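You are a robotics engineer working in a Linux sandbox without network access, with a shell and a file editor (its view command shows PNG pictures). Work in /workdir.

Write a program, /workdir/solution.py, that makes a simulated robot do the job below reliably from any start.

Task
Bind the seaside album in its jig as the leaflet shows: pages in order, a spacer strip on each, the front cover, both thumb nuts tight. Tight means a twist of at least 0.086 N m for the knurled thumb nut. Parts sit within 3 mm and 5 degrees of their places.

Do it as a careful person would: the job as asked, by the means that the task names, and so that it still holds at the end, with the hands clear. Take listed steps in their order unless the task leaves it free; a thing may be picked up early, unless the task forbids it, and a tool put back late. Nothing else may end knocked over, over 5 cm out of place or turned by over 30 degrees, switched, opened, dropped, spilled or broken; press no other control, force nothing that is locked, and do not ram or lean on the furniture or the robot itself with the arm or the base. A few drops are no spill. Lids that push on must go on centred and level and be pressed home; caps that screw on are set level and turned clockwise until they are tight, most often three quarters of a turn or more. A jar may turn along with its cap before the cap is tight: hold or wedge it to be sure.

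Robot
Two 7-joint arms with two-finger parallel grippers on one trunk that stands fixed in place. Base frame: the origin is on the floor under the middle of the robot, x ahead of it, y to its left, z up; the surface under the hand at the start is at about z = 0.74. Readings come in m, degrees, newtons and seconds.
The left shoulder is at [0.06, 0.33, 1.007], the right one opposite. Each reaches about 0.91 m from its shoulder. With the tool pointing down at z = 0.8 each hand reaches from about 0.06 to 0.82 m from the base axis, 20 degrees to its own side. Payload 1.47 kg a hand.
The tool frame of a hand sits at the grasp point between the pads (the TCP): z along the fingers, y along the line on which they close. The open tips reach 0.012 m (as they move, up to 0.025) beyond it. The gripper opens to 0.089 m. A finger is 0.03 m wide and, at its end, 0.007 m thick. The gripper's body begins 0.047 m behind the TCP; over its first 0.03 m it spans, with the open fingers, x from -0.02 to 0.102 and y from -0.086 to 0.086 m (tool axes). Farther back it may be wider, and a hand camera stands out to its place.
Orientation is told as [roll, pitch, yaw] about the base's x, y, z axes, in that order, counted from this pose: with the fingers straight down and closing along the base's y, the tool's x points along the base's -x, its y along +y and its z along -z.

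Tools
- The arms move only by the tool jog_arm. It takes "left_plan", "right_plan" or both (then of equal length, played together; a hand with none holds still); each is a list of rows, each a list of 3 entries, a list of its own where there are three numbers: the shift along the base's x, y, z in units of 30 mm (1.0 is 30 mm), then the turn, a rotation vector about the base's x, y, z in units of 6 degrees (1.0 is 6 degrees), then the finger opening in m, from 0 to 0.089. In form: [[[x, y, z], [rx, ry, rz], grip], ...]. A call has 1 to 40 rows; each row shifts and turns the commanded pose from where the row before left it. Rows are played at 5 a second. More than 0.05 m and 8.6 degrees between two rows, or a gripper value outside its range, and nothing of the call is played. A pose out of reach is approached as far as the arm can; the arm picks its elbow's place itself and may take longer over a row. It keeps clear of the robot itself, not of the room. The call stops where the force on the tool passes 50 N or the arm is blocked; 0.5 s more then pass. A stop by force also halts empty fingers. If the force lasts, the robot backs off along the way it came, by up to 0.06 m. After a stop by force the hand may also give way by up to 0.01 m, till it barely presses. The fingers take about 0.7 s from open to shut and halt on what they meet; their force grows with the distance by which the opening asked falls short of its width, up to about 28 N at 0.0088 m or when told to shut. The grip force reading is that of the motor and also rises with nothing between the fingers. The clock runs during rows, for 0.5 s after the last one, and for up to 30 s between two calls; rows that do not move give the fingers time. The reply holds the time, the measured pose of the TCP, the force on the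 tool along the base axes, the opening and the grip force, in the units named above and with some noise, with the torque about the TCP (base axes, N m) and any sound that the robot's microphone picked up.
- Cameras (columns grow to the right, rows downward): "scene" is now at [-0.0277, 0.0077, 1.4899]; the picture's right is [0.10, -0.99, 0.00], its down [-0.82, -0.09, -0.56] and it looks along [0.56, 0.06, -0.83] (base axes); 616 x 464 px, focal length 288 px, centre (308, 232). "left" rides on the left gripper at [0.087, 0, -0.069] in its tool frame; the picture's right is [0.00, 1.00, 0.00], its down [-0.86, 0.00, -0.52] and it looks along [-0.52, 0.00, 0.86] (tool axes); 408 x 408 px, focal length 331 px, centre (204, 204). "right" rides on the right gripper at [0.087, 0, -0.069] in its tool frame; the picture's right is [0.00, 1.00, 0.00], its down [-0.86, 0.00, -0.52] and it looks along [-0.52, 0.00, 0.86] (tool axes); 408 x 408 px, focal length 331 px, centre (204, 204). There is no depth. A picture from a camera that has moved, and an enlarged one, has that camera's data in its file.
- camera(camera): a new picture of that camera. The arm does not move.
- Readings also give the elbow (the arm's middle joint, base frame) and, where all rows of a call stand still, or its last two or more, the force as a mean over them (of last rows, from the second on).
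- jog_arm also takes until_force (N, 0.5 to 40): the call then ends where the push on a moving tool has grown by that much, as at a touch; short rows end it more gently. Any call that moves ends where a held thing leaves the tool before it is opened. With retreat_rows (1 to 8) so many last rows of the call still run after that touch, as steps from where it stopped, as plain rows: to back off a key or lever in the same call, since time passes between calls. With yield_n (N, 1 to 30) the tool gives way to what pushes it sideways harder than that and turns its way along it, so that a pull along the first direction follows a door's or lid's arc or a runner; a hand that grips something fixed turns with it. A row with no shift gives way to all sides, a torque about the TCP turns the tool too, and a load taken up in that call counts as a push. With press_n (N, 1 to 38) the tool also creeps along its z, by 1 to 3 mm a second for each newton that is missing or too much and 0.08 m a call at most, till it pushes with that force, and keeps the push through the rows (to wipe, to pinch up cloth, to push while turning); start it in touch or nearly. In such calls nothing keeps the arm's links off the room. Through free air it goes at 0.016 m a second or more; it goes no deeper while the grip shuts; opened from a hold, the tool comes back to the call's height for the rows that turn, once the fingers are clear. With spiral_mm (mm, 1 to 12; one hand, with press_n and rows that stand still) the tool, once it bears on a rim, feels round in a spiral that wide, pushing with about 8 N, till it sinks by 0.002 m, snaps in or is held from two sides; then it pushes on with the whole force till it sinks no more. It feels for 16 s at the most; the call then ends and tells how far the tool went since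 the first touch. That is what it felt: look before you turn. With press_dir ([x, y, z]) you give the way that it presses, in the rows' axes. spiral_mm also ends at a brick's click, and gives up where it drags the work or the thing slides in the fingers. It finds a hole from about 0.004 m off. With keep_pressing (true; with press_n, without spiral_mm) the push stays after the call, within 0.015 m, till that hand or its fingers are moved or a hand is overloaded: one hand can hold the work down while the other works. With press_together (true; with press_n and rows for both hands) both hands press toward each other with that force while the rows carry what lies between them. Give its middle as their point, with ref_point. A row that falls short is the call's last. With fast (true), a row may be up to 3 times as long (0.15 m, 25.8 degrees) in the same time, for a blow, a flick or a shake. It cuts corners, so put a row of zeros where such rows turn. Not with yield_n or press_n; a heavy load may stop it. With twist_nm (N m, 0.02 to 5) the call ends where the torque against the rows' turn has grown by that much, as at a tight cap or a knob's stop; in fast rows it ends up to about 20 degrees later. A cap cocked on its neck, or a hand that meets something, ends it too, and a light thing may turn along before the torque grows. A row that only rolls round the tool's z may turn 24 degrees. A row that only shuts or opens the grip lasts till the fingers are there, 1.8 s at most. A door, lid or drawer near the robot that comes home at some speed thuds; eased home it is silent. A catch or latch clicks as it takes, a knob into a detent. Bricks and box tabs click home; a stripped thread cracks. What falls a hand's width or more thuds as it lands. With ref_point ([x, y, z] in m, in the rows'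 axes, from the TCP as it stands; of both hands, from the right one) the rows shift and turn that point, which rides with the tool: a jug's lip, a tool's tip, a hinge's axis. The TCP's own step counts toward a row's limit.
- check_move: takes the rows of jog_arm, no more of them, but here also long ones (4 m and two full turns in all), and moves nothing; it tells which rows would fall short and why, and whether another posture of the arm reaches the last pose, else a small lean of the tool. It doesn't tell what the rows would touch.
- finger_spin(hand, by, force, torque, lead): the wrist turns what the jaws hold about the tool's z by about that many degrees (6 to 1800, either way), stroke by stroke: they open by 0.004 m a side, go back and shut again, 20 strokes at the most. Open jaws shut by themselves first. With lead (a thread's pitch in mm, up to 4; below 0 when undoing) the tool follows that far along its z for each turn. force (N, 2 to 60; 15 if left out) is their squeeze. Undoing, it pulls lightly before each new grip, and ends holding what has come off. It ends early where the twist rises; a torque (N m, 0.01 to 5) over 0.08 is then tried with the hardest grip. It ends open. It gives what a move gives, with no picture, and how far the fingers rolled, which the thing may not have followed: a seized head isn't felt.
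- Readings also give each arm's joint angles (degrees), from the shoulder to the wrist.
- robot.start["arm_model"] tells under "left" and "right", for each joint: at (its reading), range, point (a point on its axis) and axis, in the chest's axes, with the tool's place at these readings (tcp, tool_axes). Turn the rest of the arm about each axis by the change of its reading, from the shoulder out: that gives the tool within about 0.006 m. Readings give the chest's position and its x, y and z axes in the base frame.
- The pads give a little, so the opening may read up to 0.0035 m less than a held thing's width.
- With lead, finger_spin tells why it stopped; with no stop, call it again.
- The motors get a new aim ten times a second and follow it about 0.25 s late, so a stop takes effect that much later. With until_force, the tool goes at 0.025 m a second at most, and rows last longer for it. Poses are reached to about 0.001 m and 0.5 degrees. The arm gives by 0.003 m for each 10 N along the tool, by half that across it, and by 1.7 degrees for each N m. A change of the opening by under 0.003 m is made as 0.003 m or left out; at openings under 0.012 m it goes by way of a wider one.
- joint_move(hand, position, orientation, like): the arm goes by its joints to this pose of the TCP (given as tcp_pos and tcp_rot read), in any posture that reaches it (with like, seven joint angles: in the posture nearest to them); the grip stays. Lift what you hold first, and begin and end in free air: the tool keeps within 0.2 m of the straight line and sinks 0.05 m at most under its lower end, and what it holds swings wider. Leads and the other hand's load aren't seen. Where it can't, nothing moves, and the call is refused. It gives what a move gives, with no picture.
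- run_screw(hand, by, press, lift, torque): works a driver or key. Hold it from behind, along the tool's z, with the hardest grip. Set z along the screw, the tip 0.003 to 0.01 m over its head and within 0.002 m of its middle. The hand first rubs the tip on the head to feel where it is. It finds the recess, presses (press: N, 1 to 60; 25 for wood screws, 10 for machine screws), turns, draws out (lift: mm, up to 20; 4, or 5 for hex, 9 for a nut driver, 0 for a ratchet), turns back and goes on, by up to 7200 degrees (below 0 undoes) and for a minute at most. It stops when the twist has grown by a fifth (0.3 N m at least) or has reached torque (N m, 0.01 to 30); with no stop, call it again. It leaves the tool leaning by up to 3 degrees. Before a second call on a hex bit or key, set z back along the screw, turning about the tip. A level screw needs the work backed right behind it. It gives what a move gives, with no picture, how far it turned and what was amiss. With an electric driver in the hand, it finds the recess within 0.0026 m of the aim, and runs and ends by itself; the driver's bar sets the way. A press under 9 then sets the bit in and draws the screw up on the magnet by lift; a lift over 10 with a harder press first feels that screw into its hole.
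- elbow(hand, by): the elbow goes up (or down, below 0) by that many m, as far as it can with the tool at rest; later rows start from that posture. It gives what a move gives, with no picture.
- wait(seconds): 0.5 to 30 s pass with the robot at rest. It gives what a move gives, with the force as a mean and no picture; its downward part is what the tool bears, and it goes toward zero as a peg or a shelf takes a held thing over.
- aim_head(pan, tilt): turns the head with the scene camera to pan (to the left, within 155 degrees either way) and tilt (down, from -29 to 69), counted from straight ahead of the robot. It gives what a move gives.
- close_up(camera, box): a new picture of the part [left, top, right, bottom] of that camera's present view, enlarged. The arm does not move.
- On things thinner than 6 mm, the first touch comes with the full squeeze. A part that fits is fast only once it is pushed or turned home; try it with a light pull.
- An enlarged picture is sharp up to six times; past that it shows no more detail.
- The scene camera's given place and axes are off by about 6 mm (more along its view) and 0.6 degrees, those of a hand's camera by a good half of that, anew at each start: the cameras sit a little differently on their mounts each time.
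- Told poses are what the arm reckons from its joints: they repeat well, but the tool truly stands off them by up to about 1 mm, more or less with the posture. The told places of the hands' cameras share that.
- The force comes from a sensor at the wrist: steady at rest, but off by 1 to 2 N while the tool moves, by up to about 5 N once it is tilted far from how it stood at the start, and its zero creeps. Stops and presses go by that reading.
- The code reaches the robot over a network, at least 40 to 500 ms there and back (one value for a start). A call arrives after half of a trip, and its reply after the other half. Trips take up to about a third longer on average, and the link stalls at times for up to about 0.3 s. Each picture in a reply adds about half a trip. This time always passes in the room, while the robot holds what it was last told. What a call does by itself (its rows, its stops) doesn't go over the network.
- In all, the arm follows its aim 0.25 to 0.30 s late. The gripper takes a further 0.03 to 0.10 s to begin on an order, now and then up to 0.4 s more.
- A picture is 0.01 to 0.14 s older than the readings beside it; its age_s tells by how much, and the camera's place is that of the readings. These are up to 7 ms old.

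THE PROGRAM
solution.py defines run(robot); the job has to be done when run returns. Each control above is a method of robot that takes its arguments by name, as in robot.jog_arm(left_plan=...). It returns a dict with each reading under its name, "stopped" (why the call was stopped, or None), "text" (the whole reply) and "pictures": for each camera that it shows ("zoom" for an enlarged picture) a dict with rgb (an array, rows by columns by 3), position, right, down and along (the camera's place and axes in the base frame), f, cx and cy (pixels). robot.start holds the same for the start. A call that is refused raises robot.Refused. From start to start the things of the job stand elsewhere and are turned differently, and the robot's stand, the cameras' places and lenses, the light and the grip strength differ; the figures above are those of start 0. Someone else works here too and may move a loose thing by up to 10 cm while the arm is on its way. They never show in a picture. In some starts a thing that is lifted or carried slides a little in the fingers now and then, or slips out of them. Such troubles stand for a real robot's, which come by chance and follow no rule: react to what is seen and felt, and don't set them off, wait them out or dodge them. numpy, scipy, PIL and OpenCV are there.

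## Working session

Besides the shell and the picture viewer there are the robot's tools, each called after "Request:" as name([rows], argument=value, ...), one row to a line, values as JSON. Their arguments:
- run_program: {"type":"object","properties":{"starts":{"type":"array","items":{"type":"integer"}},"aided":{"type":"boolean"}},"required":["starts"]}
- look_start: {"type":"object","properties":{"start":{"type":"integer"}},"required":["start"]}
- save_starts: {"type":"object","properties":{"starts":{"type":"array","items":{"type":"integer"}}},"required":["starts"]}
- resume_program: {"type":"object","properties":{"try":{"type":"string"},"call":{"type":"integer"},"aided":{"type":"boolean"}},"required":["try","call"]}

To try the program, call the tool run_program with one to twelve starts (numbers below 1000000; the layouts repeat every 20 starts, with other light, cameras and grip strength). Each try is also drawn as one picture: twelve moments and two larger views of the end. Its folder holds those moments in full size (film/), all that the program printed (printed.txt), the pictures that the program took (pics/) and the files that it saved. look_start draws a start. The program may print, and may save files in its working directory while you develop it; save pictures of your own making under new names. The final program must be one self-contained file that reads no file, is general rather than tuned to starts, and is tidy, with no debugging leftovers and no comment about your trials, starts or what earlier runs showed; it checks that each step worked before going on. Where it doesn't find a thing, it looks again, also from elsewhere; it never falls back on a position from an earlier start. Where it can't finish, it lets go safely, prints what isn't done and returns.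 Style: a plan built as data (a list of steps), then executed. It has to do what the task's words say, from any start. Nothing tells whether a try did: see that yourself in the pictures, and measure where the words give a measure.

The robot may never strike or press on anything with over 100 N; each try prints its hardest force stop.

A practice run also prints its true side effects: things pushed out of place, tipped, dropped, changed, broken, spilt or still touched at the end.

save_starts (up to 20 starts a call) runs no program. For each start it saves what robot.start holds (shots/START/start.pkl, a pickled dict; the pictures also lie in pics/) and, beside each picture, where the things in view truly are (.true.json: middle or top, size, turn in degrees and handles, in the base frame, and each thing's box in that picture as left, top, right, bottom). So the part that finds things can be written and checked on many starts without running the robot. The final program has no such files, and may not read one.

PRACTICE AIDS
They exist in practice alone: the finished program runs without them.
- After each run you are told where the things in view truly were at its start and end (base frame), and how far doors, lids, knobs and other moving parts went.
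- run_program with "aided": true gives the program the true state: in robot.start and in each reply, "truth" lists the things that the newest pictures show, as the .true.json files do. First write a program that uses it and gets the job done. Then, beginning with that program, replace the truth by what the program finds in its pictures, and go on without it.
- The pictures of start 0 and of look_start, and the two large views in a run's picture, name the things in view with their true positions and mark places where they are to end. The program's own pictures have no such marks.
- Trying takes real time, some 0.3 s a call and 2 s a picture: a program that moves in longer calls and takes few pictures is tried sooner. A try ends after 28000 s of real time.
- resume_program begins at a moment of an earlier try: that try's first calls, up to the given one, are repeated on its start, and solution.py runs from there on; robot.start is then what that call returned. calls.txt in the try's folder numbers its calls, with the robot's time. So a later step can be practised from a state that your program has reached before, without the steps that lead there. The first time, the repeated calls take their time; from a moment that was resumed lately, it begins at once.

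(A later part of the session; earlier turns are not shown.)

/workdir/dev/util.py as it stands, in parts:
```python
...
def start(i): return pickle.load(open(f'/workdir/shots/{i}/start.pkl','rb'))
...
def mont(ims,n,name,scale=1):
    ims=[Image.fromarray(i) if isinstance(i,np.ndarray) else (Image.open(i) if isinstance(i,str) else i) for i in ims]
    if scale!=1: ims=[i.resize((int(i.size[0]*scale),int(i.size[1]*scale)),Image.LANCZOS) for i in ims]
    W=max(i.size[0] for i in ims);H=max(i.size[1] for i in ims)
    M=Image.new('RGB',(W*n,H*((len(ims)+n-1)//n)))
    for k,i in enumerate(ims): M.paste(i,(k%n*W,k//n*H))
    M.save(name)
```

View /workdir/view/a.png

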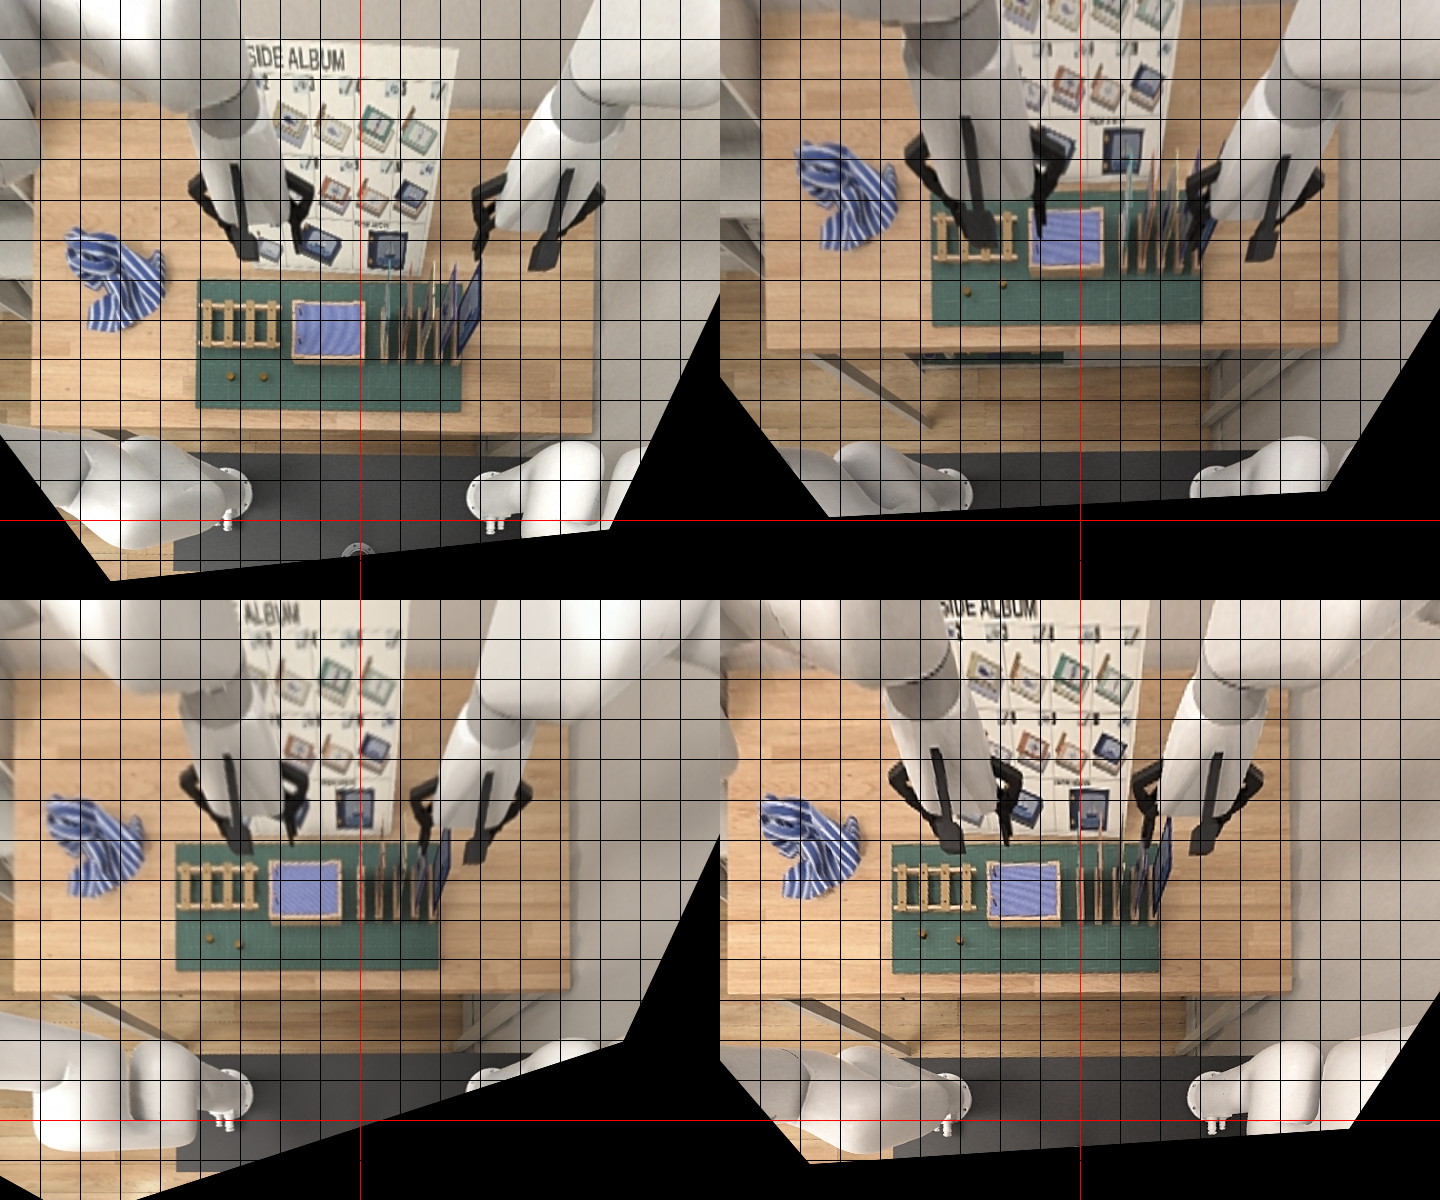

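```bash
cd /workdir/dev; cat > kin.py <<'EOF'
import numpy as np
from scipy.spatial.transform import Rotation as Rot
def Rx(a): c,s=np.cos(a),np.sin(a); return np.array([[1,0,0],[0,c,-s],[0,s,c]])
def Ry(a): c,s=np.cos(a),np.sin(a); return np.array([[c,0,s],[0,1,0],[-s,0,c]])
def Rz(a): c,s=np.cos(a),np.sin(a); return np.array([[c,-s,0],[s,c,0],[0,0,1]])
H=np.pi/2
OFF=[([0,0,0],0),([0,0,0],-H),([0,-.293,0],H),([.0525,0,0],H),([.0775,-.3425,0],H),([0,0,0],H),([.076,.097,0],-H)]
def frames(q,base):
    p=np.array(base,float);R=np.eye(3);out=[]
    for (t,a),qi in zip(OFF,q):
        p=p+R@np.array(t);R=R@Rx(a)@Rz(qi);out.append((p,R))
    return out
EOF
python3 -c "
from util import *; from kin import *
np.set_printoptions(precision=4,suppress=True)
from scipy.optimize import least_squares
for i in [0,1,11,15]:
 s=start(i)
 for h,b in (('left',[.06,.33,0]),('right',[.06,-.33,0])):
  m=s['arm_model'][h]
  def res(q):
    F=frames(q,b); return np.concatenate([f[0]-np.array(p) for f,p in zip(F,m['point'])]+[F[6][0]+F[6][1][:,2]*.15-m['tcp'],F[6][1][:,1]-np.array(m['tool_axes'])[:,1],F[1][1][:,2]-m['axis'][1]])
  best=min((least_squares(res,np.random.uniform(-2,2,7)) for _ in range(20)),key=lambda r:r.cost)
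  F=frames(best.x,b)
  print(i,h,best.cost,(np.degrees(best.x)+180)%360-180,m['at'],np.array([f[1][:,2]@a for f,a in zip(F,m['axis'])]))
"
```

```text
0 left 3.2761930538977034e-08 [-40.3078 -12.9424  14.2973  57.5736   3.3451  70.0572 152.3838] [40.31, -12.94, -14.3, 122.44, -3.34, 70.05, -152.39] [-1.  1. -1. -1. -1.  1. -1.]
0 right 2.900165463649283e-08 [  78.0526  -36.4917  -46.3226   53.9452  -25.8291   81.9375 -138.1258] [78.05, -36.49, -46.33, 126.06, -25.83, 81.93, -138.13] [ 1.  1.  1. -1.  1.  1.  1.]
1 left 2.233293280905387e-08 [-33.2293  -8.0406  -7.3941  71.2587  -1.0166  79.0899 139.5752] [33.23, -8.04, 7.39, 108.75, 1.02, 79.09, -139.58] [-1.  1. -1. -1. -1.  1. -1.]
1 right 2.108798116114263e-08 [-60.8442 -36.1136  34.0779  52.3111  19.4371  83.7608 145.6216] [-60.84, -36.11, 34.09, 127.69, 19.43, 83.77, 145.63] [ 1.  1.  1. -1.  1.  1.  1.]
11 left 2.193542804329513e-08 [-89.6391 -26.0411  54.1748  61.6749  21.253   78.4594 137.1056] [89.64, -26.04, -54.17, 118.33, -21.26, 78.45, -137.1] [-1.  1. -1. -1. -1.  1. -1.]
11 right 1.3669171455878907e-08 [  84.5081  -19.1567  -52.032    59.9189  -15.6102   72.519  -140.9616] [84.51, -19.16, -52.03, 120.09, -15.61, 72.51, -140.96] [ 1.      1.      1.     -0.9999  0.9999  1.      1.    ]
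15 left 2.007125104298383e-08 [  38.5728  -15.308    -3.4646   62.8202   -0.9615   78.115  -144.5652] [-38.58, -15.31, 3.47, 117.19, 0.96, 78.1, 144.57] [-1.      1.     -1.     -1.0001 -1.      1.     -1.    ]
15 right 2.728045666250531e-08 [  79.1122  -35.6232  -47.6153   53.166   -25.9584   79.9967 -137.7593] [79.11, -35.62, -47.62, 126.84, -25.95, 80.0, -137.76] [ 1.  1.  1. -1.  1.  1.  1.]
```

```bash
cd /workdir/dev; cat >> kin.py <<'EOF'
BASE={'left':np.array([.06,.33,1.007]),'right':np.array([.06,-.33,1.007])}
LO=np.radians([-175,-116,-175,-1,-175,-95,-175]);HI=np.radians([175,118,175,183,175,178,175])
FLIP=np.diag([1,1,1.])
def to_read(q,h):
    d=np.degrees(q).copy(); d[3]=180-d[3]
    if h=='left': d[[0,2,4,6]]*=-1
    return d
def from_read(d,h):
    d=np.array(d,float); d[3]=180-d[3]
    if h=='left': d[[0,2,4,6]]*=-1
    return np.radians(d)
def wrap(a): return (a+np.pi)%(2*np.pi)-np.pi
def fk(q,h):
    p,R=frames(q,BASE[h])[6]; return p+R[:,2]*.15,R
def ik(p,R,h,q7s):
    out=[]
    A=np.hypot(.0525,.293);B=np.hypot(.0775,.3425)
    for q7 in q7s:
        R6=R@Rz(-q7)@Rx(H)
        W=p-R[:,2]*.15-R6@np.array([.076,.097,0])-BASE[h]
        d=np.linalg.norm(W); c=(A*A+B*B-d*d)/(2*A*B)
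        if abs(c)>1: continue
        q4=np.arccos(c)-np.arctan2(.0525,.293)-np.arctan2(.0775,.3425)
        if not LO[3]<=q4<=HI[3]: continue
        R34=Rx(H)@Rz(q4)
        w3=np.array([.0525,0,.293])+R34@np.array([.0775,-.3425,0]); z5=R34@np.array([0,-1.,0])
        u3=w3/d; n3=np.array([0,1.,0]); m3=np.cross(n3,u3)
        u=W/d; a=np.cross(u,[0.1,0.2,1]); a/=np.linalg.norm(a); b=np.cross(u,a)
        z6=R6[:,2]; al,be=z5@u3,z5@m3
        ka,kb=be*(a@z6),be*(b@z6); k=-al*(u@z6); r=np.hypot(ka,kb)
        if r<abs(k) or r<1e-9: continue
        for sg in (1,-1):
            ps=np.arctan2(kb,ka)+sg*np.arccos(k/r)
            m=a*np.cos(ps)+b*np.sin(ps); n=np.cross(u,m)
            R3=np.column_stack([u,m,n])@np.column_stack([u3,m3,n3]).T
            M=(R3@R34@Rx(H)).T@R6
            q5=np.arctan2(M[0,2],-M[1,2]); q6=np.arctan2(M[2,0],M[2,1])
            for s2 in (1,-1):
                q2=s2*np.arccos(np.clip(R3[2,2],-1,1)); q1=np.arctan2(s2*R3[1,2],s2*R3[0,2]); q3=np.arctan2(s2*R3[2,1],-s2*R3[2,0])
                q=np.array([q1,q2,q3,q4,q5,q6,q7])
                if (q>=LO).all() and (q<=HI).all(): out.append(q)
    return out
EOF
python3 -c "
from util import *; from kin import *
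np.set_printoptions(precision=3,suppress=True)
s=start(0)
R0=np.diag([-1,1,-1.])
for h in ('left','right'):
  q=from_read(s['arm_model'][h]['at'],h); p,R=fk(q,h); print(p,R,s[h+'_tcp_pos'])
  for qq in ik(p,R,h,[q[6]]): print(to_read(qq,h), fk(qq,h)[0], abs(fk(qq,h)[1]-R).max())
"
```

```text
[0.435 0.158 1.014] [[-1.    -0.002  0.001]
 [-0.002  1.    -0.001]
 [-0.001 -0.001 -1.   ]] [0.4349, 0.1582, 1.0139]
[-139.69   12.94  165.7   122.44   -3.34   70.05 -152.39] [0.435 0.158 1.014] 1.1102230246251565e-16
[  40.31  -12.94  -14.3   122.44   -3.34   70.05 -152.39] [0.435 0.158 1.014] 1.6263032587282567e-16
[ 0.406 -0.222  1.038] [[-1.     0.     0.   ]
 [ 0.     1.    -0.002]
 [-0.    -0.002 -1.   ]] [0.4062, -0.2216, 1.038]
[-101.95   36.49  133.67  126.06  -25.83   81.93 -138.13] [ 0.406 -0.222  1.038] 2.7538735181131813e-16
[  78.05  -36.49  -46.33  126.06  -25.83   81.93 -138.13] [ 0.406 -0.222  1.038] 2.763631337665551e-16
```

```bash
cd /workdir/dev; cat > scan.py <<'EOF'
from kin import *
np.set_printoptions(precision=3,suppress=True,linewidth=200)
def toolR(phi): return np.array([[-np.cos(phi),0,np.sin(phi)],[np.sin(phi),0,np.cos(phi)],[0,1,0]])
def pts(q,h):
    F=frames(q,BASE[h]); 
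    return dict(sh=F[1][0],up=F[2][0],el=F[3][0],fo=F[3][0]+F[3][1]@[.0775,-.08,0],W=F[4][0],J7=F[6][0]-F[6][1][:,2]*.097,fl=F[6][0])
def margin(q,h,j):
    P=pts(q,h); m={}
    m['wall']=min(P['el'][1]-.11,P['fo'][1]-.07,P['up'][1]-.07,P['W'][1]-.1,P['J7'][1]-.05)-(j[1]-.67)
    m['tab']=min(P['el'][2]-.11,P['W'][2]-.08,P['J7'][2]-.05)-.74
    def col(p,b):
        z=np.clip(p[2],.74,1.007); return np.linalg.norm(p-[b[0],b[1],z])
    m['self']=min(col(P[k],b)-r for k,r in(('W',.17),('J7',.13),('fl',.12)) for b in BASE.values())
    m['lim']=min((q-LO).min(),(HI-q).min())*.2
    return m
Q7=np.radians(np.arange(-175,176,5))
def best(p,R,h,j):
    sols=ik(p,R,h,Q7)
    if not sols: return None,-1,{}
    sc=[min(margin(q,h,j).values()) for q in sols]
    k=int(np.argmax(sc)); return sols[k],sc[k],margin(sols[k],h,j)
if __name__=='__main__':
  L=[(.4,-.02),(.4,.03),(.4,.08),(.45,-.02),(.45,.08),(.5,-.07),(.55,.13),(.65,.03)]
  for h in ('right','left'):
   for j in L:
    print(h,j)
    for phi in (0,25,35,45,60,90):
        T=toolR(np.radians(phi)); g=np.array([-.055,0,0]) if phi else np.array([0,-.08,0])
        row=[]
        for off in (-.132,-.176,-.22,-.264,-.309):
            Rp=Rx(-H); p=np.array([j[0],j[1]+off,.825])+Rp@g
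            row.append(min(best(p,Rp@T,h,j)[1],best(p+[0,0,.16],Rp@T,h,j)[1]))
        Rp=Rx(np.radians(-10)); p=np.array([j[0],j[1],.82])+Rp@g
        q,sc,m=best(p,Rp@T,h,j)
        print('  phi',phi,np.round(np.array(row)*1000),'place',round(sc*1000),None if q is None else np.degrees(q).round())
EOF
time python3 scan.py
```

```text
right (0.4, -0.02)
  phi 0 [140. 122. 111. 134. 135.] place 87 [-57.  39.  57.  35.  71.  52. 110.]
  phi 25 [121.  99.  76.  61.  55.] place 68 [-54.  54.  64.  22. 133.  45.  50.]
  phi 35 [99. 67. 40. 22. 15.] place 43 [-56.  65.  61.  19. 144.  52.  30.]
  phi 45 [ 79.  44.  12. -10. -20.] place 31 [ 161.   87.  -55.   21. -144.   46.  160.]
  phi 60 [   62.    22.   -15.   -45. -1000.] place 51 [ 125.   33.  -47.   20. -131.   69.  100.]
  phi 90 [   25.     9.   -32. -1000. -1000.] place 30 [-11. -99. 122.  29.   8.  15.  15.]
right (0.4, 0.03)
  phi 0 [138. 122. 107. 108. 126.] place 87 [-97. -66. 108.  33. 132. 131. 125.]
  phi 25 [126. 124. 102.  79.  62.] place 69 [-16.  29.  47.  23. 147.  67.  70.]
  phi 35 [130. 104.  71.  44.  23.] place 65 [-38.  59.  61.  23. 154.  63.  35.]
  phi 45 [118.  85.  48.  16.  -8.] place 60 [ 110.   28.  -42.   21. -157.   75.  100.]
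  phi 60 [109.  67.  27. -11. -43.] place 51 [  73.   23.   -0.   25. -137.   83.   80.]
  phi 90 [ 35.  31.  15. -27. -66.] place 30 [163.  97. -64.  38.  -3.  19.  20.]
right (0.4, 0.08)
  phi 0 [133. 116. 102. 105. 107.] place 87 [  3.  24.  15.  40. 102.  70. 105.]
  phi 25 [125. 127. 127. 106.  81.] place 69 [-10.  34.  50.  30. 155.  64.  65.]
  phi 35 [140. 133. 109.  76.  47.] place 63 [ 146.   77.  -63.   31. -157.   58.  150.]
  phi 45 [147. 120.  90.  53.  20.] place 60 [ 133.   48.  -57.   32. -148.   59.  115.]
  phi 60 [143. 115.  73.  32.  -6.] place 51 [ 149.   73.  -67.   41. -123.   28.  115.]
  phi 90 [ 35.  35.  30.  15. -22.] place 30 [-26. -91. 112.  48. -21.  25.  30.]
right (0.45, -0.02)
  phi 0 [140. 122. 113. 132. 151.] place 87 [ 38.  34. -40.  46.  97.  99. 110.]
  phi 25 [133. 130. 118. 109. 104.] place 69 [-44.  43.  59.  28. 130.  50.  65.]
  phi 35 [123. 106.  84.  70.  64.] place 65 [ 128.  -59. -117.   26.  143.   50.   40.]
  phi 45 [106.  79.  54.  37.  30.] place 59 [-48.  63.  60.  22. 152.  64.  30.]
  phi 60 [   85.    51.    21.    -0. -1000.] place 51 [  34.   23.   19.   20. -158.   89.   75.]
  phi 90 [   35.    30.    -4.   -31. -1000.] place 30 [ -22. -102.  118.   31.   -5.    6.   25.]
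right (0.45, 0.08)
  phi 0 [138. 121. 105. 102. 105.] place 87 [  9.  28.   7.  49. 100.  72. 110.]
  phi 25 [143. 130. 131. 133. 120.] place 69 [ 11.  27.  28.  36. 152.  65.  80.]
  phi 35 [144. 151. 129. 110.  89.] place 57 [-29.  62.  62.  36. 159.  58.  35.]
  phi 45 [160. 135. 112.  87.  60.] place 60 [ 124.   52.  -57.   36. -156.   60.  120.]
  phi 60 [150. 123.  95.  60.  28.] place 51 [  63.   28.    2.   37. -144.   78.   75.]
  phi 90 [35. 35. 35. 35.  4.] place 30 [  28.   58.   51.   53. -130.  120.   50.]
right (0.5, -0.07)
  phi 0 [146. 130. 123. 140. 157.] place 87 [-18.  33.  11.  56.  76.  79. 115.]
  phi 25 [142. 144. 140. 137. 139.] place 69 [-63.  63.  68.  36. 115.  28.  65.]
  phi 35 [129. 118. 110. 108. 111.] place 65 [  5.  20.  10.  25. 140.  76.  85.]
  phi 45 [106.  91.  83.  80.  84.] place 60 [-44.  41.  55.  25. 147.  64.  55.]
  phi 60 [82. 58. 36. 20. 40.] place 51 [ -76.  -40.  130.   22. -155.   76.  110.]
  phi 90 [ 35.  32.  10. -10.  15.] place 30 [  -4.   55.   54.   29. -150.  122.   50.]
right (0.55, 0.13)
  phi 0 [140. 122. 105.  87.  70.] place 87 [-110.  -69.  117.   68.  140.  112.  140.]
  phi 25 [157. 140. 127. 135. 136.] place 69 [ -2.  46.  42.  60. 144.  46.  75.]
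  phi 35 [175. 157. 158. 162. 164.] place 57 [-16.  61.  57.  58. 159.  47.  45.]
  phi 45 [175. 181. 176. 155. 138.] place 46 [ 123.   94.  -71.   59. -162.   45.  160.]
  phi 60 [159. 159. 152. 128. 108.] place 51 [  97.   49.  -42.   59. -144.   52.   95.]
  phi 90 [35. 35. 35. 35. 35.] place 30 [-164.  -73. -123.   68. -156.  115.   30.]
right (0.65, 0.03)
  phi 0 [122. 122. 113.  99.  87.] place 87 [-29.  65.  49.  90.  50.  51. 140.]
  phi 25 [161. 145. 130. 132. 132.] place 69 [-17.  50.  43.  68. 119.  41.  90.]
  phi 35 [192. 175. 167. 165. 174.] place 65 [-32.  68.  62.  67. 138.  30.  55.]
  phi 45 [195. 199. 174. 166. 163.] place 60 [-36.  77.  66.  64. 154.  37.  30.]
  phi 60 [148. 134. 130. 125. 110.] place 51 [  96.   66.  -58.   59. -159.   52.  125.]
  phi 90 [35. 35. 35. 35. 35.] place 30 [   5.   60.   47.   63. -155.   98.   40.]
left (0.4, -0.02)
  phi 0 [  244.   189. -1000. -1000. -1000.] place -1000 None
  phi 25 [127.  99.  76.  61.  42.] place 30 [138. -74. 125. 104.  79. 142. 100.]
  phi 35 [99. 67. 40. 22.  9.] place 16 [139. -70. 126.  93.  82. 138. 100.]
  phi 45 [ 79.  44.  12. -10. -22.] place 31 [  42.  -96. -106.   75.  -13.   75.  160.]
  phi 60 [ 62.  22. -15. -45. -59.] place 51 [-135.   67.   58.   62.   26.   60.  130.]
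  phi 90 [ 35.   9. -32. -70. -92.] place 30 [-72.  35. -11.  43.  99.  95.  90.]
left (0.4, 0.03)
  phi 0 [  250.   244.   198. -1000. -1000.] place -1000 None
  phi 25 [164. 131. 102.  79.  62.] place 67 [-26.  83. -72.  91.  87. 154.  90.]
  phi 35 [140. 104.  71.  44.  23.] place 55 [-36.  61. -50.  80.  75. 131.  95.]
  phi 45 [123.  85.  48.  16.  -8.] place 60 [  58.  -56. -132.   64.   30.   74.  125.]
  phi 60 [109.  67.  27. -11. -43.] place 51 [-25.  65. -61.  57.  98. 137.  95.]
  phi 90 [ 35.  35.  15. -27. -66.] place 30 [ -9.  70. -61.  30. 142. 142. 110.]
left (0.4, 0.08)
  phi 0 [  247.   251.   244.   208. -1000.] place 87 [-74.  77.  30. 134.  18. 127. 135.]
  phi 25 [173. 169. 135. 106.  81.] place 69 [-78.  43.   9.  72.  42.  99. 110.]
  phi 35 [159. 145. 109.  76.  47.] place 65 [-27.  59. -54.  68.  75. 131.  90.]
  phi 45 [154. 129.  90.  53.  20.] place 60 [-137.   67.   61.   52.   15.   62.  135.]
  phi 60 [152. 115.  73.  32.  -6.] place 51 [-153.   79.   64.   40.    7.   45.  140.]
  phi 90 [ 35.  35.  35.  21. -22.] place 30 [-19.  49. -53.  24. 120. 127.  90.]
left (0.45, -0.02)
  phi 0 [  197. -1000. -1000. -1000. -1000.] place -1000 None
  phi 25 [  164.   140.   121.   105. -1000.] place 66 [-48.  67. -37. 108.  73. 131. 110.]
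  phi 35 [134. 106.  84.  70.  50.] place 50 [150. -85. 108.  95. 110. 152. 110.]
  phi 45 [110.  79.  54.  37.  20.] place 52 [  56.  -79. -117.   78.    9.   70.  145.]
  phi 60 [ 85.  51.  21.  -0. -16.] place 51 [  83.  -46. -156.   67.   63.   79.  110.]
  phi 90 [ 35.  30.  -4. -31. -53.] place 30 [-44.  40. -30.  44. 115. 104.  95.]
left (0.45, 0.08)
  phi 0 [  237.   234.   211.   129. -1000.] place -1000 None
  phi 25 [191. 201. 172. 146. 125.] place 69 [-77.  46.  14.  76.  44.  96. 115.]
  phi 35 [178. 174. 142. 113.  89.] place 65 [-59.  42. -10.  69.  61. 101. 105.]
  phi 45 [171. 154. 119.  87.  60.] place 60 [-95.  41.  27.  59.  54.  79. 110.]
  phi 60 [159. 133.  95.  60.  28.] place 51 [ -5.  76. -69.  47. 120. 148. 105.]
  phi 90 [35. 35. 35. 35.  4.] place 30 [-153.   87.   67.   29.   71.   13.   80.]
left (0.5, -0.07)
  phi 0 [-1000 -1000 -1000 -1000 -1000] place -1000 None
  phi 25 [  181.   161.   137. -1000. -1000.] place 69 [-72.  79.   9. 139.  49. 118. 135.]
  phi 35 [  146.   128.   110. -1000. -1000.] place 59 [-68.  67.  -4. 116.  63. 111. 125.]
  phi 45 [  116.    96.    81.    61. -1000.] place 53 [143. -77. 122. 101. 112. 136. 120.]
  phi 60 [   84.    61.    46.    26. -1000.] place 51 [153. -75. 119.  81. 124. 134. 120.]
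  phi 90 [   35.    32.    10.   -14. -1000.] place 30 [-77.  40.   8.  57. 107.  80.  95.]
left (0.55, 0.13)
  phi 0 [  192.   192.   127. -1000. -1000.] place -1000 None
  phi 25 [208. 232. 232. 232. 229.] place 69 [-32.  50. -25.  80.  74. 110. 110.]
  phi 35 [201. 215. 219. 219. 201.] place 65 [  4.  87. -75.  67. 130. 152. 120.]
  phi 45 [193. 206. 207. 196. 171.] place 60 [-52.  38.  -3.  60.  80.  88. 105.]
  phi 60 [159. 158. 159. 159. 138.] place 51 [-118.   68.   65.   46.   54.   32.  110.]
  phi 90 [35. 35. 35. 35. 35.] place 30 [-50.  29.   3.  31. 133.  88.  80.]
left (0.65, 0.03)
  phi 0 [-1000 -1000 -1000 -1000 -1000] place -1000 None
  phi 25 [  223.   221.   186. -1000. -1000.] place 69 [-52.  73.  -1. 128.  67. 106. 135.]
  phi 35 [  211.   207.   204.   172. -1000.] place 65 [ 108.  -68. -147.  106.   46.   81.  135.]
  phi 45 [  194.   194.   189.   184. -1000.] place 60 [-81.  65.  41.  92.  50.  66. 130.]
  phi 60 [158. 159. 158. 151. 146.] place 51 [-105.   87.   70.   73.   22.   31.  140.]
  phi 90 [35. 35. 35. 35. 35.] place 30 [-112.  106.   81.   68.  107.    3.   45.]
real	0m19.675s
user	0m19.788s
sys	0m0.024s
```

```bash
cd /workdir/dev; cat > lib0.py <<'EOF'
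import json, pickle
from PIL import Image
R0=np.diag([-1.,1,-1])
np.set_printoptions(precision=4,suppress=True,linewidth=200)
def rpy(*a): return Rot.from_euler('xyz',a,degrees=True).as_matrix()@R0
def to_rpy(R): return Rot.from_matrix(R@R0.T).as_euler('xyz',degrees=True)
def proj(p,X):
    d=np.asarray(X,float)-p['position']; w=d@p['along']
    return np.stack([p['cx']+p['f']*(d@p['right'])/w,p['cy']+p['f']*(d@p['down'])/w],-1)
CAMP=np.array([.087,0,-.069]); CAMR=np.column_stack([[0,1,0],[-.856,0,-.517],[-.517,0,.856]])
class Bot:
    def __init__(s,robot):
        s.r=robot; s.last=robot.start; s.cmd={}; s.grip={h:min(.089,robot.start[h+'_gripper_width']) for h in BASE}
        for h in BASE: s.cmd[h]=s.pose(h)
        s.log=[]
    def pose(s,h): return np.array(s.last[h+'_tcp_pos']),rpy(*s.last[h+'_tcp_rot'])
    def q(s,h): return from_read(s.last[h+'_joint angles'],h)
    def note(s,r,h,tag=''):
        s.last=r
        extra=[l for l in r['text'].split('\n') if not l.startswith(('left','right','time','chest','head','stops so','hardest'))]
        print(f"{tag} t={r['time']} {h} p={r[h+'_tcp_pos']} r={r[h+'_tcp_rot']} F={r[h+'_wrist_force']} T={r[h+'_ft_torque']} w={r[h+'_gripper_width']} g={r[h+'_grasp_force']} q={np.degrees(s.q(h)).round()} stop={r['stopped']}",extra)
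    def go(s,h,p=None,R=None,grip=None,step=.03,astep=7,hold=0,**kw):
        p0,Ra=s.cmd[h]; p=p0 if p is None else np.array(p,float); R=Ra if R is None else R
        if grip is not None: s.grip[h]=grip
        d=p-p0; rv=Rot.from_matrix(R@Ra.T).as_rotvec(degrees=True)
        n=int(max(np.linalg.norm(d)/step,np.linalg.norm(rv)/astep))+1
        rows=[[list(d/n/.03),list(rv/n/6),s.grip[h]]]*n+[[[0,0,0],[0,0,0],s.grip[h]]]*hold
        for i in range(0,len(rows),40):
            r=s.r.jog_arm(**{h+'_plan':rows[i:i+40]},**kw); s.note(r,h,'go')
            if r['stopped']: break
        s.cmd[h]=s.pose(h) if r['stopped'] else (p,R)
        return r
    def jm(s,h,p,R,q=None):
        kw={} if q is None else dict(like=list(to_read(q,h)))
        try: r=s.r.joint_move(hand=h,position=list(p),orientation=list(to_rpy(R)),**kw)
        except s.r.Refused as e:
            print('REFUSED',e); return None
        s.note(r,h,'jm'); s.cmd[h]=(np.array(p,float),R); return r
    def cam(s,h):
        p,R=s.pose(h); C=R@CAMR
        return dict(position=p+R@CAMP,right=C[:,0],down=C[:,1],along=C[:,2],f=330.6,cx=204,cy=204)
    def save(s,name,pic,r):
        Image.fromarray(pic['rgb']).save(name+'.png')
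        d={k:(v.tolist() if isinstance(v,np.ndarray) else v) for k,v in pic.items() if k!='rgb'}
        d['state']={k:v for k,v in s.last.items() if k.startswith(('left','right'))}
        d['truth']=r.get('truth')
        json.dump(d,open(name+'.json','w'))
    def shot(s,h,name,X=None,zoom=4):
        if X is None:
            r=s.r.camera(camera=h); pic=r['pictures'][h]
        else:
            c=s.r.start['pictures']['scene'] if h=='scene' else s.cam(h); W,Hh=(616,464) if h=='scene' else (408,408)
            u,v=proj(c,X); w,hh=W/zoom/2,Hh/zoom/2
            u=np.clip(u,w,W-w); v=np.clip(v,hh,Hh-hh)
            r=s.r.close_up(camera=h,box=[int(u-w),int(v-hh),int(u-w)+int(2*w),int(v-hh)+int(2*hh)]); pic=r['pictures']['zoom']
        s.save(name,pic,r); return pic
def lookat(cam,target,right):
    a=np.array(target,float)-cam; a/=np.linalg.norm(a); r=np.array(right,float); r-=a*(a@r); r/=np.linalg.norm(r)
    C=np.column_stack([r,np.cross(a,r),a]); R=C@CAMR.T; U,_,V=np.linalg.svd(R); R=U@V
    return np.array(cam)-R@CAMP,R
def thing(robot,name): return [t for t in robot.start['truth'] if name in t['name']]
EOF
cat > e1.py <<'EOF'
def run(robot):
    b=Bot(robot); print(robot.start['truth'][:2])
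    J=np.array([.5,-.02,0.])
    P=lambda *a: J+np.array(a)
    b.go('left',P(.03,.067,.86),R0,hold=3)
    b.shot('left','a0'); b.shot('left','a1',P(-.036,.067,.80),4); b.shot('left','a2',P(.036,.067,.80),4)
    b.go('left',P(.087,.067,.90),R0,hold=3)
    b.shot('left','b0'); b.shot('left','b1',P(-.036,.067,.80),5); b.shot('left','b2',P(.036,.067,.80),5)
    b.go('left',P(.02,.14,.83),R0,hold=3)
    b.shot('left','c0'); b.shot('left','c1',P(-.016,.14,.764),4); b.shot('left','c2',P(.056,.14,.764),4); b.shot('left','c3',P(-.037,.14,.764),4)
    b.go('left',P(-.119,.168,.83),R0,hold=3)
    b.go('left',P(-.119,.168,.79),R0,hold=3)
    b.shot('left','d0'); b.shot('left','d1',P(-.119,.168,.755),4)
    b.go('left',P(-.119,.168,.89),R0,hold=3)
    b.go('left',P(-.05,.08,.86),rpy(0,0,-90),hold=3)
    b.go('left',P(0,.04,.835),rpy(-20,0,0)@R0.T@rpy(0,0,-90),hold=3)
    b.shot('left','e0'); b.shot('left','e1',P(0,-.132,.825),2); b.shot('left','e2',P(-.04,-.132,.77),5);b.shot('left','e3',P(-.036,.067,.80),3)
    b.go('left',P(-.05,.12,1.0),rpy(0,0,-90),hold=3)
    b.go('right',P(-.05,-.2,1.0),R0,grip=0.003,hold=3)
    b.go('left',P(-.05,.05,1.05),rpy(-45,0,0)@R0.T@rpy(0,0,-90),hold=3)
    b.shot('left','f0'); b.shot('left','f1',P(-.05,-.2,1.03),2)
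    b.go('right',None,rpy(0,0,-90),hold=3)
    b.shot('left','g0'); b.shot('left','g1',P(-.05,-.2,1.03),2)
    b.go('right',None,rpy(0,0,-90),grip=.02,hold=3)
    b.shot('left','h0'); b.shot('left','h1',P(-.05,-.2,1.03),2)
    b.go('right',P(0,-.176,.96),R0,grip=.089,hold=3)
    b.shot('right','i0'); b.shot('right','i1',P(-.057,-.176,.90),5);b.shot('right','i2',P(-.057,-.176,.77),6)
    b.go('right',P(0,-.309,.96),R0,grip=.089,hold=3)
    b.shot('right','j0'); b.shot('right','j1',P(-.057,-.309,.90),5);b.shot('right','j2',P(-.057,-.309,.77),6)
EOF
cat kin.py lib0.py e1.py > ../solution.py
```

```text
(no output)
```

Request:
run_program(starts=[2], aided=true)

```text
start 2: the program ran to its end; ended at 50 s after 43 calls; force stops 0; side effects: none; picture: runs/003_start2/film.png
truly, at the start (base frame, m): whale album page middle [0.5, -0.24, 0.825], turned 90.0 degrees; spacer strip middle [0.52, 0.12, 0.762], turned -90.0 degrees; seahorse album page middle [0.5, -0.152, 0.825], turned 90.0 degrees; spacer strip middle [0.52, 0.172, 0.762], turned -90.0 degrees; octopus album page middle [0.5, -0.284, 0.825], turned 90.0 degrees; spacer strip middle [0.52, 0.224, 0.762], turned -90.0 degrees; compass album page middle [0.5, -0.196, 0.825], turned 90.0 degrees; spacer strip middle [0.52, 0.276, 0.762], turned -90.0 degrees; album front cover middle [0.5, -0.329, 0.828], turned 90.0 degrees; knurled thumb nut middle [0.381, 0.148, 0.755], turned -85.0 degrees; knurled thumb nut middle [0.395, 0.231, 0.755], turned -111.0 degrees; album back cover middle [0.5, -0.02, 0.792], turned -90.0 degrees; album project board middle [0.48, -0.02, 0.76], turned -90.0 degrees; album leaflet middle [0.762, 0.017, 0.873], turned -89.0 degrees
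truly, at the end (base frame, m): whale album page middle [0.5, -0.24, 0.825], turned 90.0 degrees; spacer strip middle [0.52, 0.12, 0.762], turned -90.0 degrees; seahorse album page middle [0.5, -0.152, 0.825], turned 90.0 degrees; spacer strip middle [0.52, 0.172, 0.762], turned -90.0 degrees; octopus album page middle [0.5, -0.284, 0.825], turned 90.0 degrees; spacer strip middle [0.52, 0.224, 0.762], turned -90.0 degrees; compass album page middle [0.5, -0.196, 0.825], turned 90.0 degrees; spacer strip middle [0.52, 0.276, 0.762], turned -90.0 degrees; album front cover middle [0.5, -0.329, 0.828], turned 90.0 degrees; knurled thumb nut middle [0.381, 0.148, 0.755], turned -85.0 degrees; knurled thumb nut middle [0.395, 0.231, 0.755], turned -111.0 degrees; album back cover middle [0.5, -0.02, 0.792], turned -90.0 degrees; album project board middle [0.48, -0.02, 0.76], turned -90.0 degrees; album leaflet middle [0.762, 0.017, 0.873], turned -89.0 degrees
] w=0.0888 g=0.0 q=[-25.  22.  -7.  73.   3.  51. 147.] stop=None []
go t=5.7 left p=[0.5872, 0.0472, 0.8996] r=[0.0, 0.0, 0.1] F=[0.0, 0.1, 0.2] T=[-0.02, -0.01, 0.0] w=0.0888 g=0.1 q=[-23.  28.  -6.  90.   3.  62. 150.] stop=None []
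go t=9.4 left p=[0.5202, 0.1198, 0.8298] r=[0.0, 0.0, 0.1] F=[0.2, -0.1, 0.1] T=[0.01, 0.02, 0.0] w=0.0888 g=0.0 q=[-18.  17.  -6.  61.   3.  44. 154.] stop=None []
go t=13.6 left p=[0.381, 0.1486, 0.8297] r=[0.0, 0.0, 0.1] F=[-0.1, 0.0, 0.0] T=[0.01, -0.01, 0.0] w=0.0888 g=0.0 q=[-20.  -5. -10.  32.  -2.  37. 152.] stop=None []
go t=15.4 left p=[0.381, 0.1483, 0.7897] r=[0.0, 0.0, 0.1] F=[-0.1, 0.0, 0.2] T=[0.0, -0.02, 0.0] w=0.0888 g=0.1 q=[-20.   1. -10.  30.   0.  29. 150.] stop=None []
go t=18.4 left p=[0.3807, 0.1481, 0.8896] r=[0.0, 0.0, 0.1] F=[-0.1, 0.0, 0.3] T=[0.0, -0.01, 0.0] w=0.0888 g=0.0 q=[-20. -13.  -9.  36.  -3.  49. 153.] stop=None []
go t=21.9 left p=[0.4431, 0.0697, 0.8625] r=[-0.2, -0.3, -80.0] F=[0.4, -0.1, -0.2] T=[0.01, 0.06, 0.0] w=0.0888 g=0.0 q=[-145.  -99.   70.   60.   87.  111.  176.] stop=None []
go t=22.9 left p=[0.4436, 0.0683, 0.8622] r=[-0.1, -0.2, -80.0] F=[0.4, -0.5, 0.2] T=[0.05, 0.04, 0.0] w=0.0888 g=0.1 q=[-147. -102.   68.   60.   90.  115.  175.] stop=None []
go t=27.4 left p=[0.3933, 0.1481, 1.0279] r=[3.8, 19.2, -79.4] F=[0.5, -0.6, 0.4] T=[0.06, 0.07, 0.03] w=0.0888 g=0.0 q=[-152.  -78.   55.   71.   65.  138.  169.] stop=None []
go t=29.5 right p=[0.4503, -0.2205, 0.9998] r=[-0.1, -0.1, -0.1] F=[-0.2, -0.2, 0.0] T=[0.03, -0.03, 0.0] w=0.0036 g=0.1 q=[  84.  -29.  -58.   56.  -25.   73. -143.] stop=None []
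go t=32.3 left p=[0.393, 0.0786, 1.0773] r=[-4.7, -24.9, -79.0] F=[-0.4, 0.4, -0.3] T=[-0.08, -0.06, 0.03] w=0.0888 g=0.0 q=[-147. -100.   40.   60.   70.  112.  169.] stop=None []
go t=37.1 right p=[0.4506, -0.2203, 0.9994] r=[-0.3, 0.0, -89.8] F=[-0.5, -0.4, -0.1] T=[0.06, -0.06, 0.0] w=0.0036 g=0.0 q=[ 66. -19. -45.  55. -14.  70. -62.] stop=None []
go t=39.8 right p=[0.4506, -0.2203, 0.9993] r=[-0.3, 0.0, -89.8] F=[-0.5, -0.4, 0.0] T=[0.07, -0.07, 0.0] w=0.0196 g=0.0 q=[ 66. -19. -45.  55. -14.  70. -62.] stop=None []
go t=44.6 right p=[0.4992, -0.1968, 0.9596] r=[-0.3, -0.1, -0.2] F=[-0.2, -0.4, 0.2] T=[0.06, -0.02, 0.0] w=0.0888 g=0.1 q=[  88.   -4.  -70.   60.   -5.   62. -159.] stop=None []
go t=48.4 right p=[0.4995, -0.3298, 0.9592] r=[-0.1, -0.1, -0.1] F=[-0.4, -0.1, -0.2] T=[0.02, -0.05, -0.01] w=0.0888 g=0.0 q=[  76.  -18.  -71.   56.  -19.   64. -165.] stop=None []
```

```bash
cd /workdir/dev; ls ../runs/003_start2; python3 -c "
from util import *
d='../runs/003_start2/'
mont([d+n+'.png' for n in 'a0 a1 a2 b0 b1 b2 c0 c1 c2 c3 d0 d1'.split()],4,'../view/a.png')
mont([d+n+'.png' for n in 'e0 e1 e2 e3 f0 f1 g0 g1 h1 i0 i1 i2 j0 j1 j2'.split()],4,'../view/b.png')
"
```

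```text
a0.json
a0.png
a1.json
a1.png
a2.json
a2.png
b0.json
b0.png
b1.json
b1.png
b2.json
b2.png
c0.json
c0.png
c1.json
c1.png
c2.json
c2.png
c3.json
c3.png
calls.txt
d0.json
d0.png
d1.json
d1.png
e0.json
e0.png
e1.json
e1.png
e2.json
e2.png
e3.json
e3.png
f0.json
f0.png
f1.json
f1.png
film
film.png
g0.json
g0.png
g1.json
g1.png
h0.json
h0.png
h1.json
h1.png
i0.json
i0.png
i1.json
i1.png
i2.json
i2.png
j0.json
j0.png
j1.json
j1.png
j2.json
j2.png
pics
printed.txt
solution.py
```

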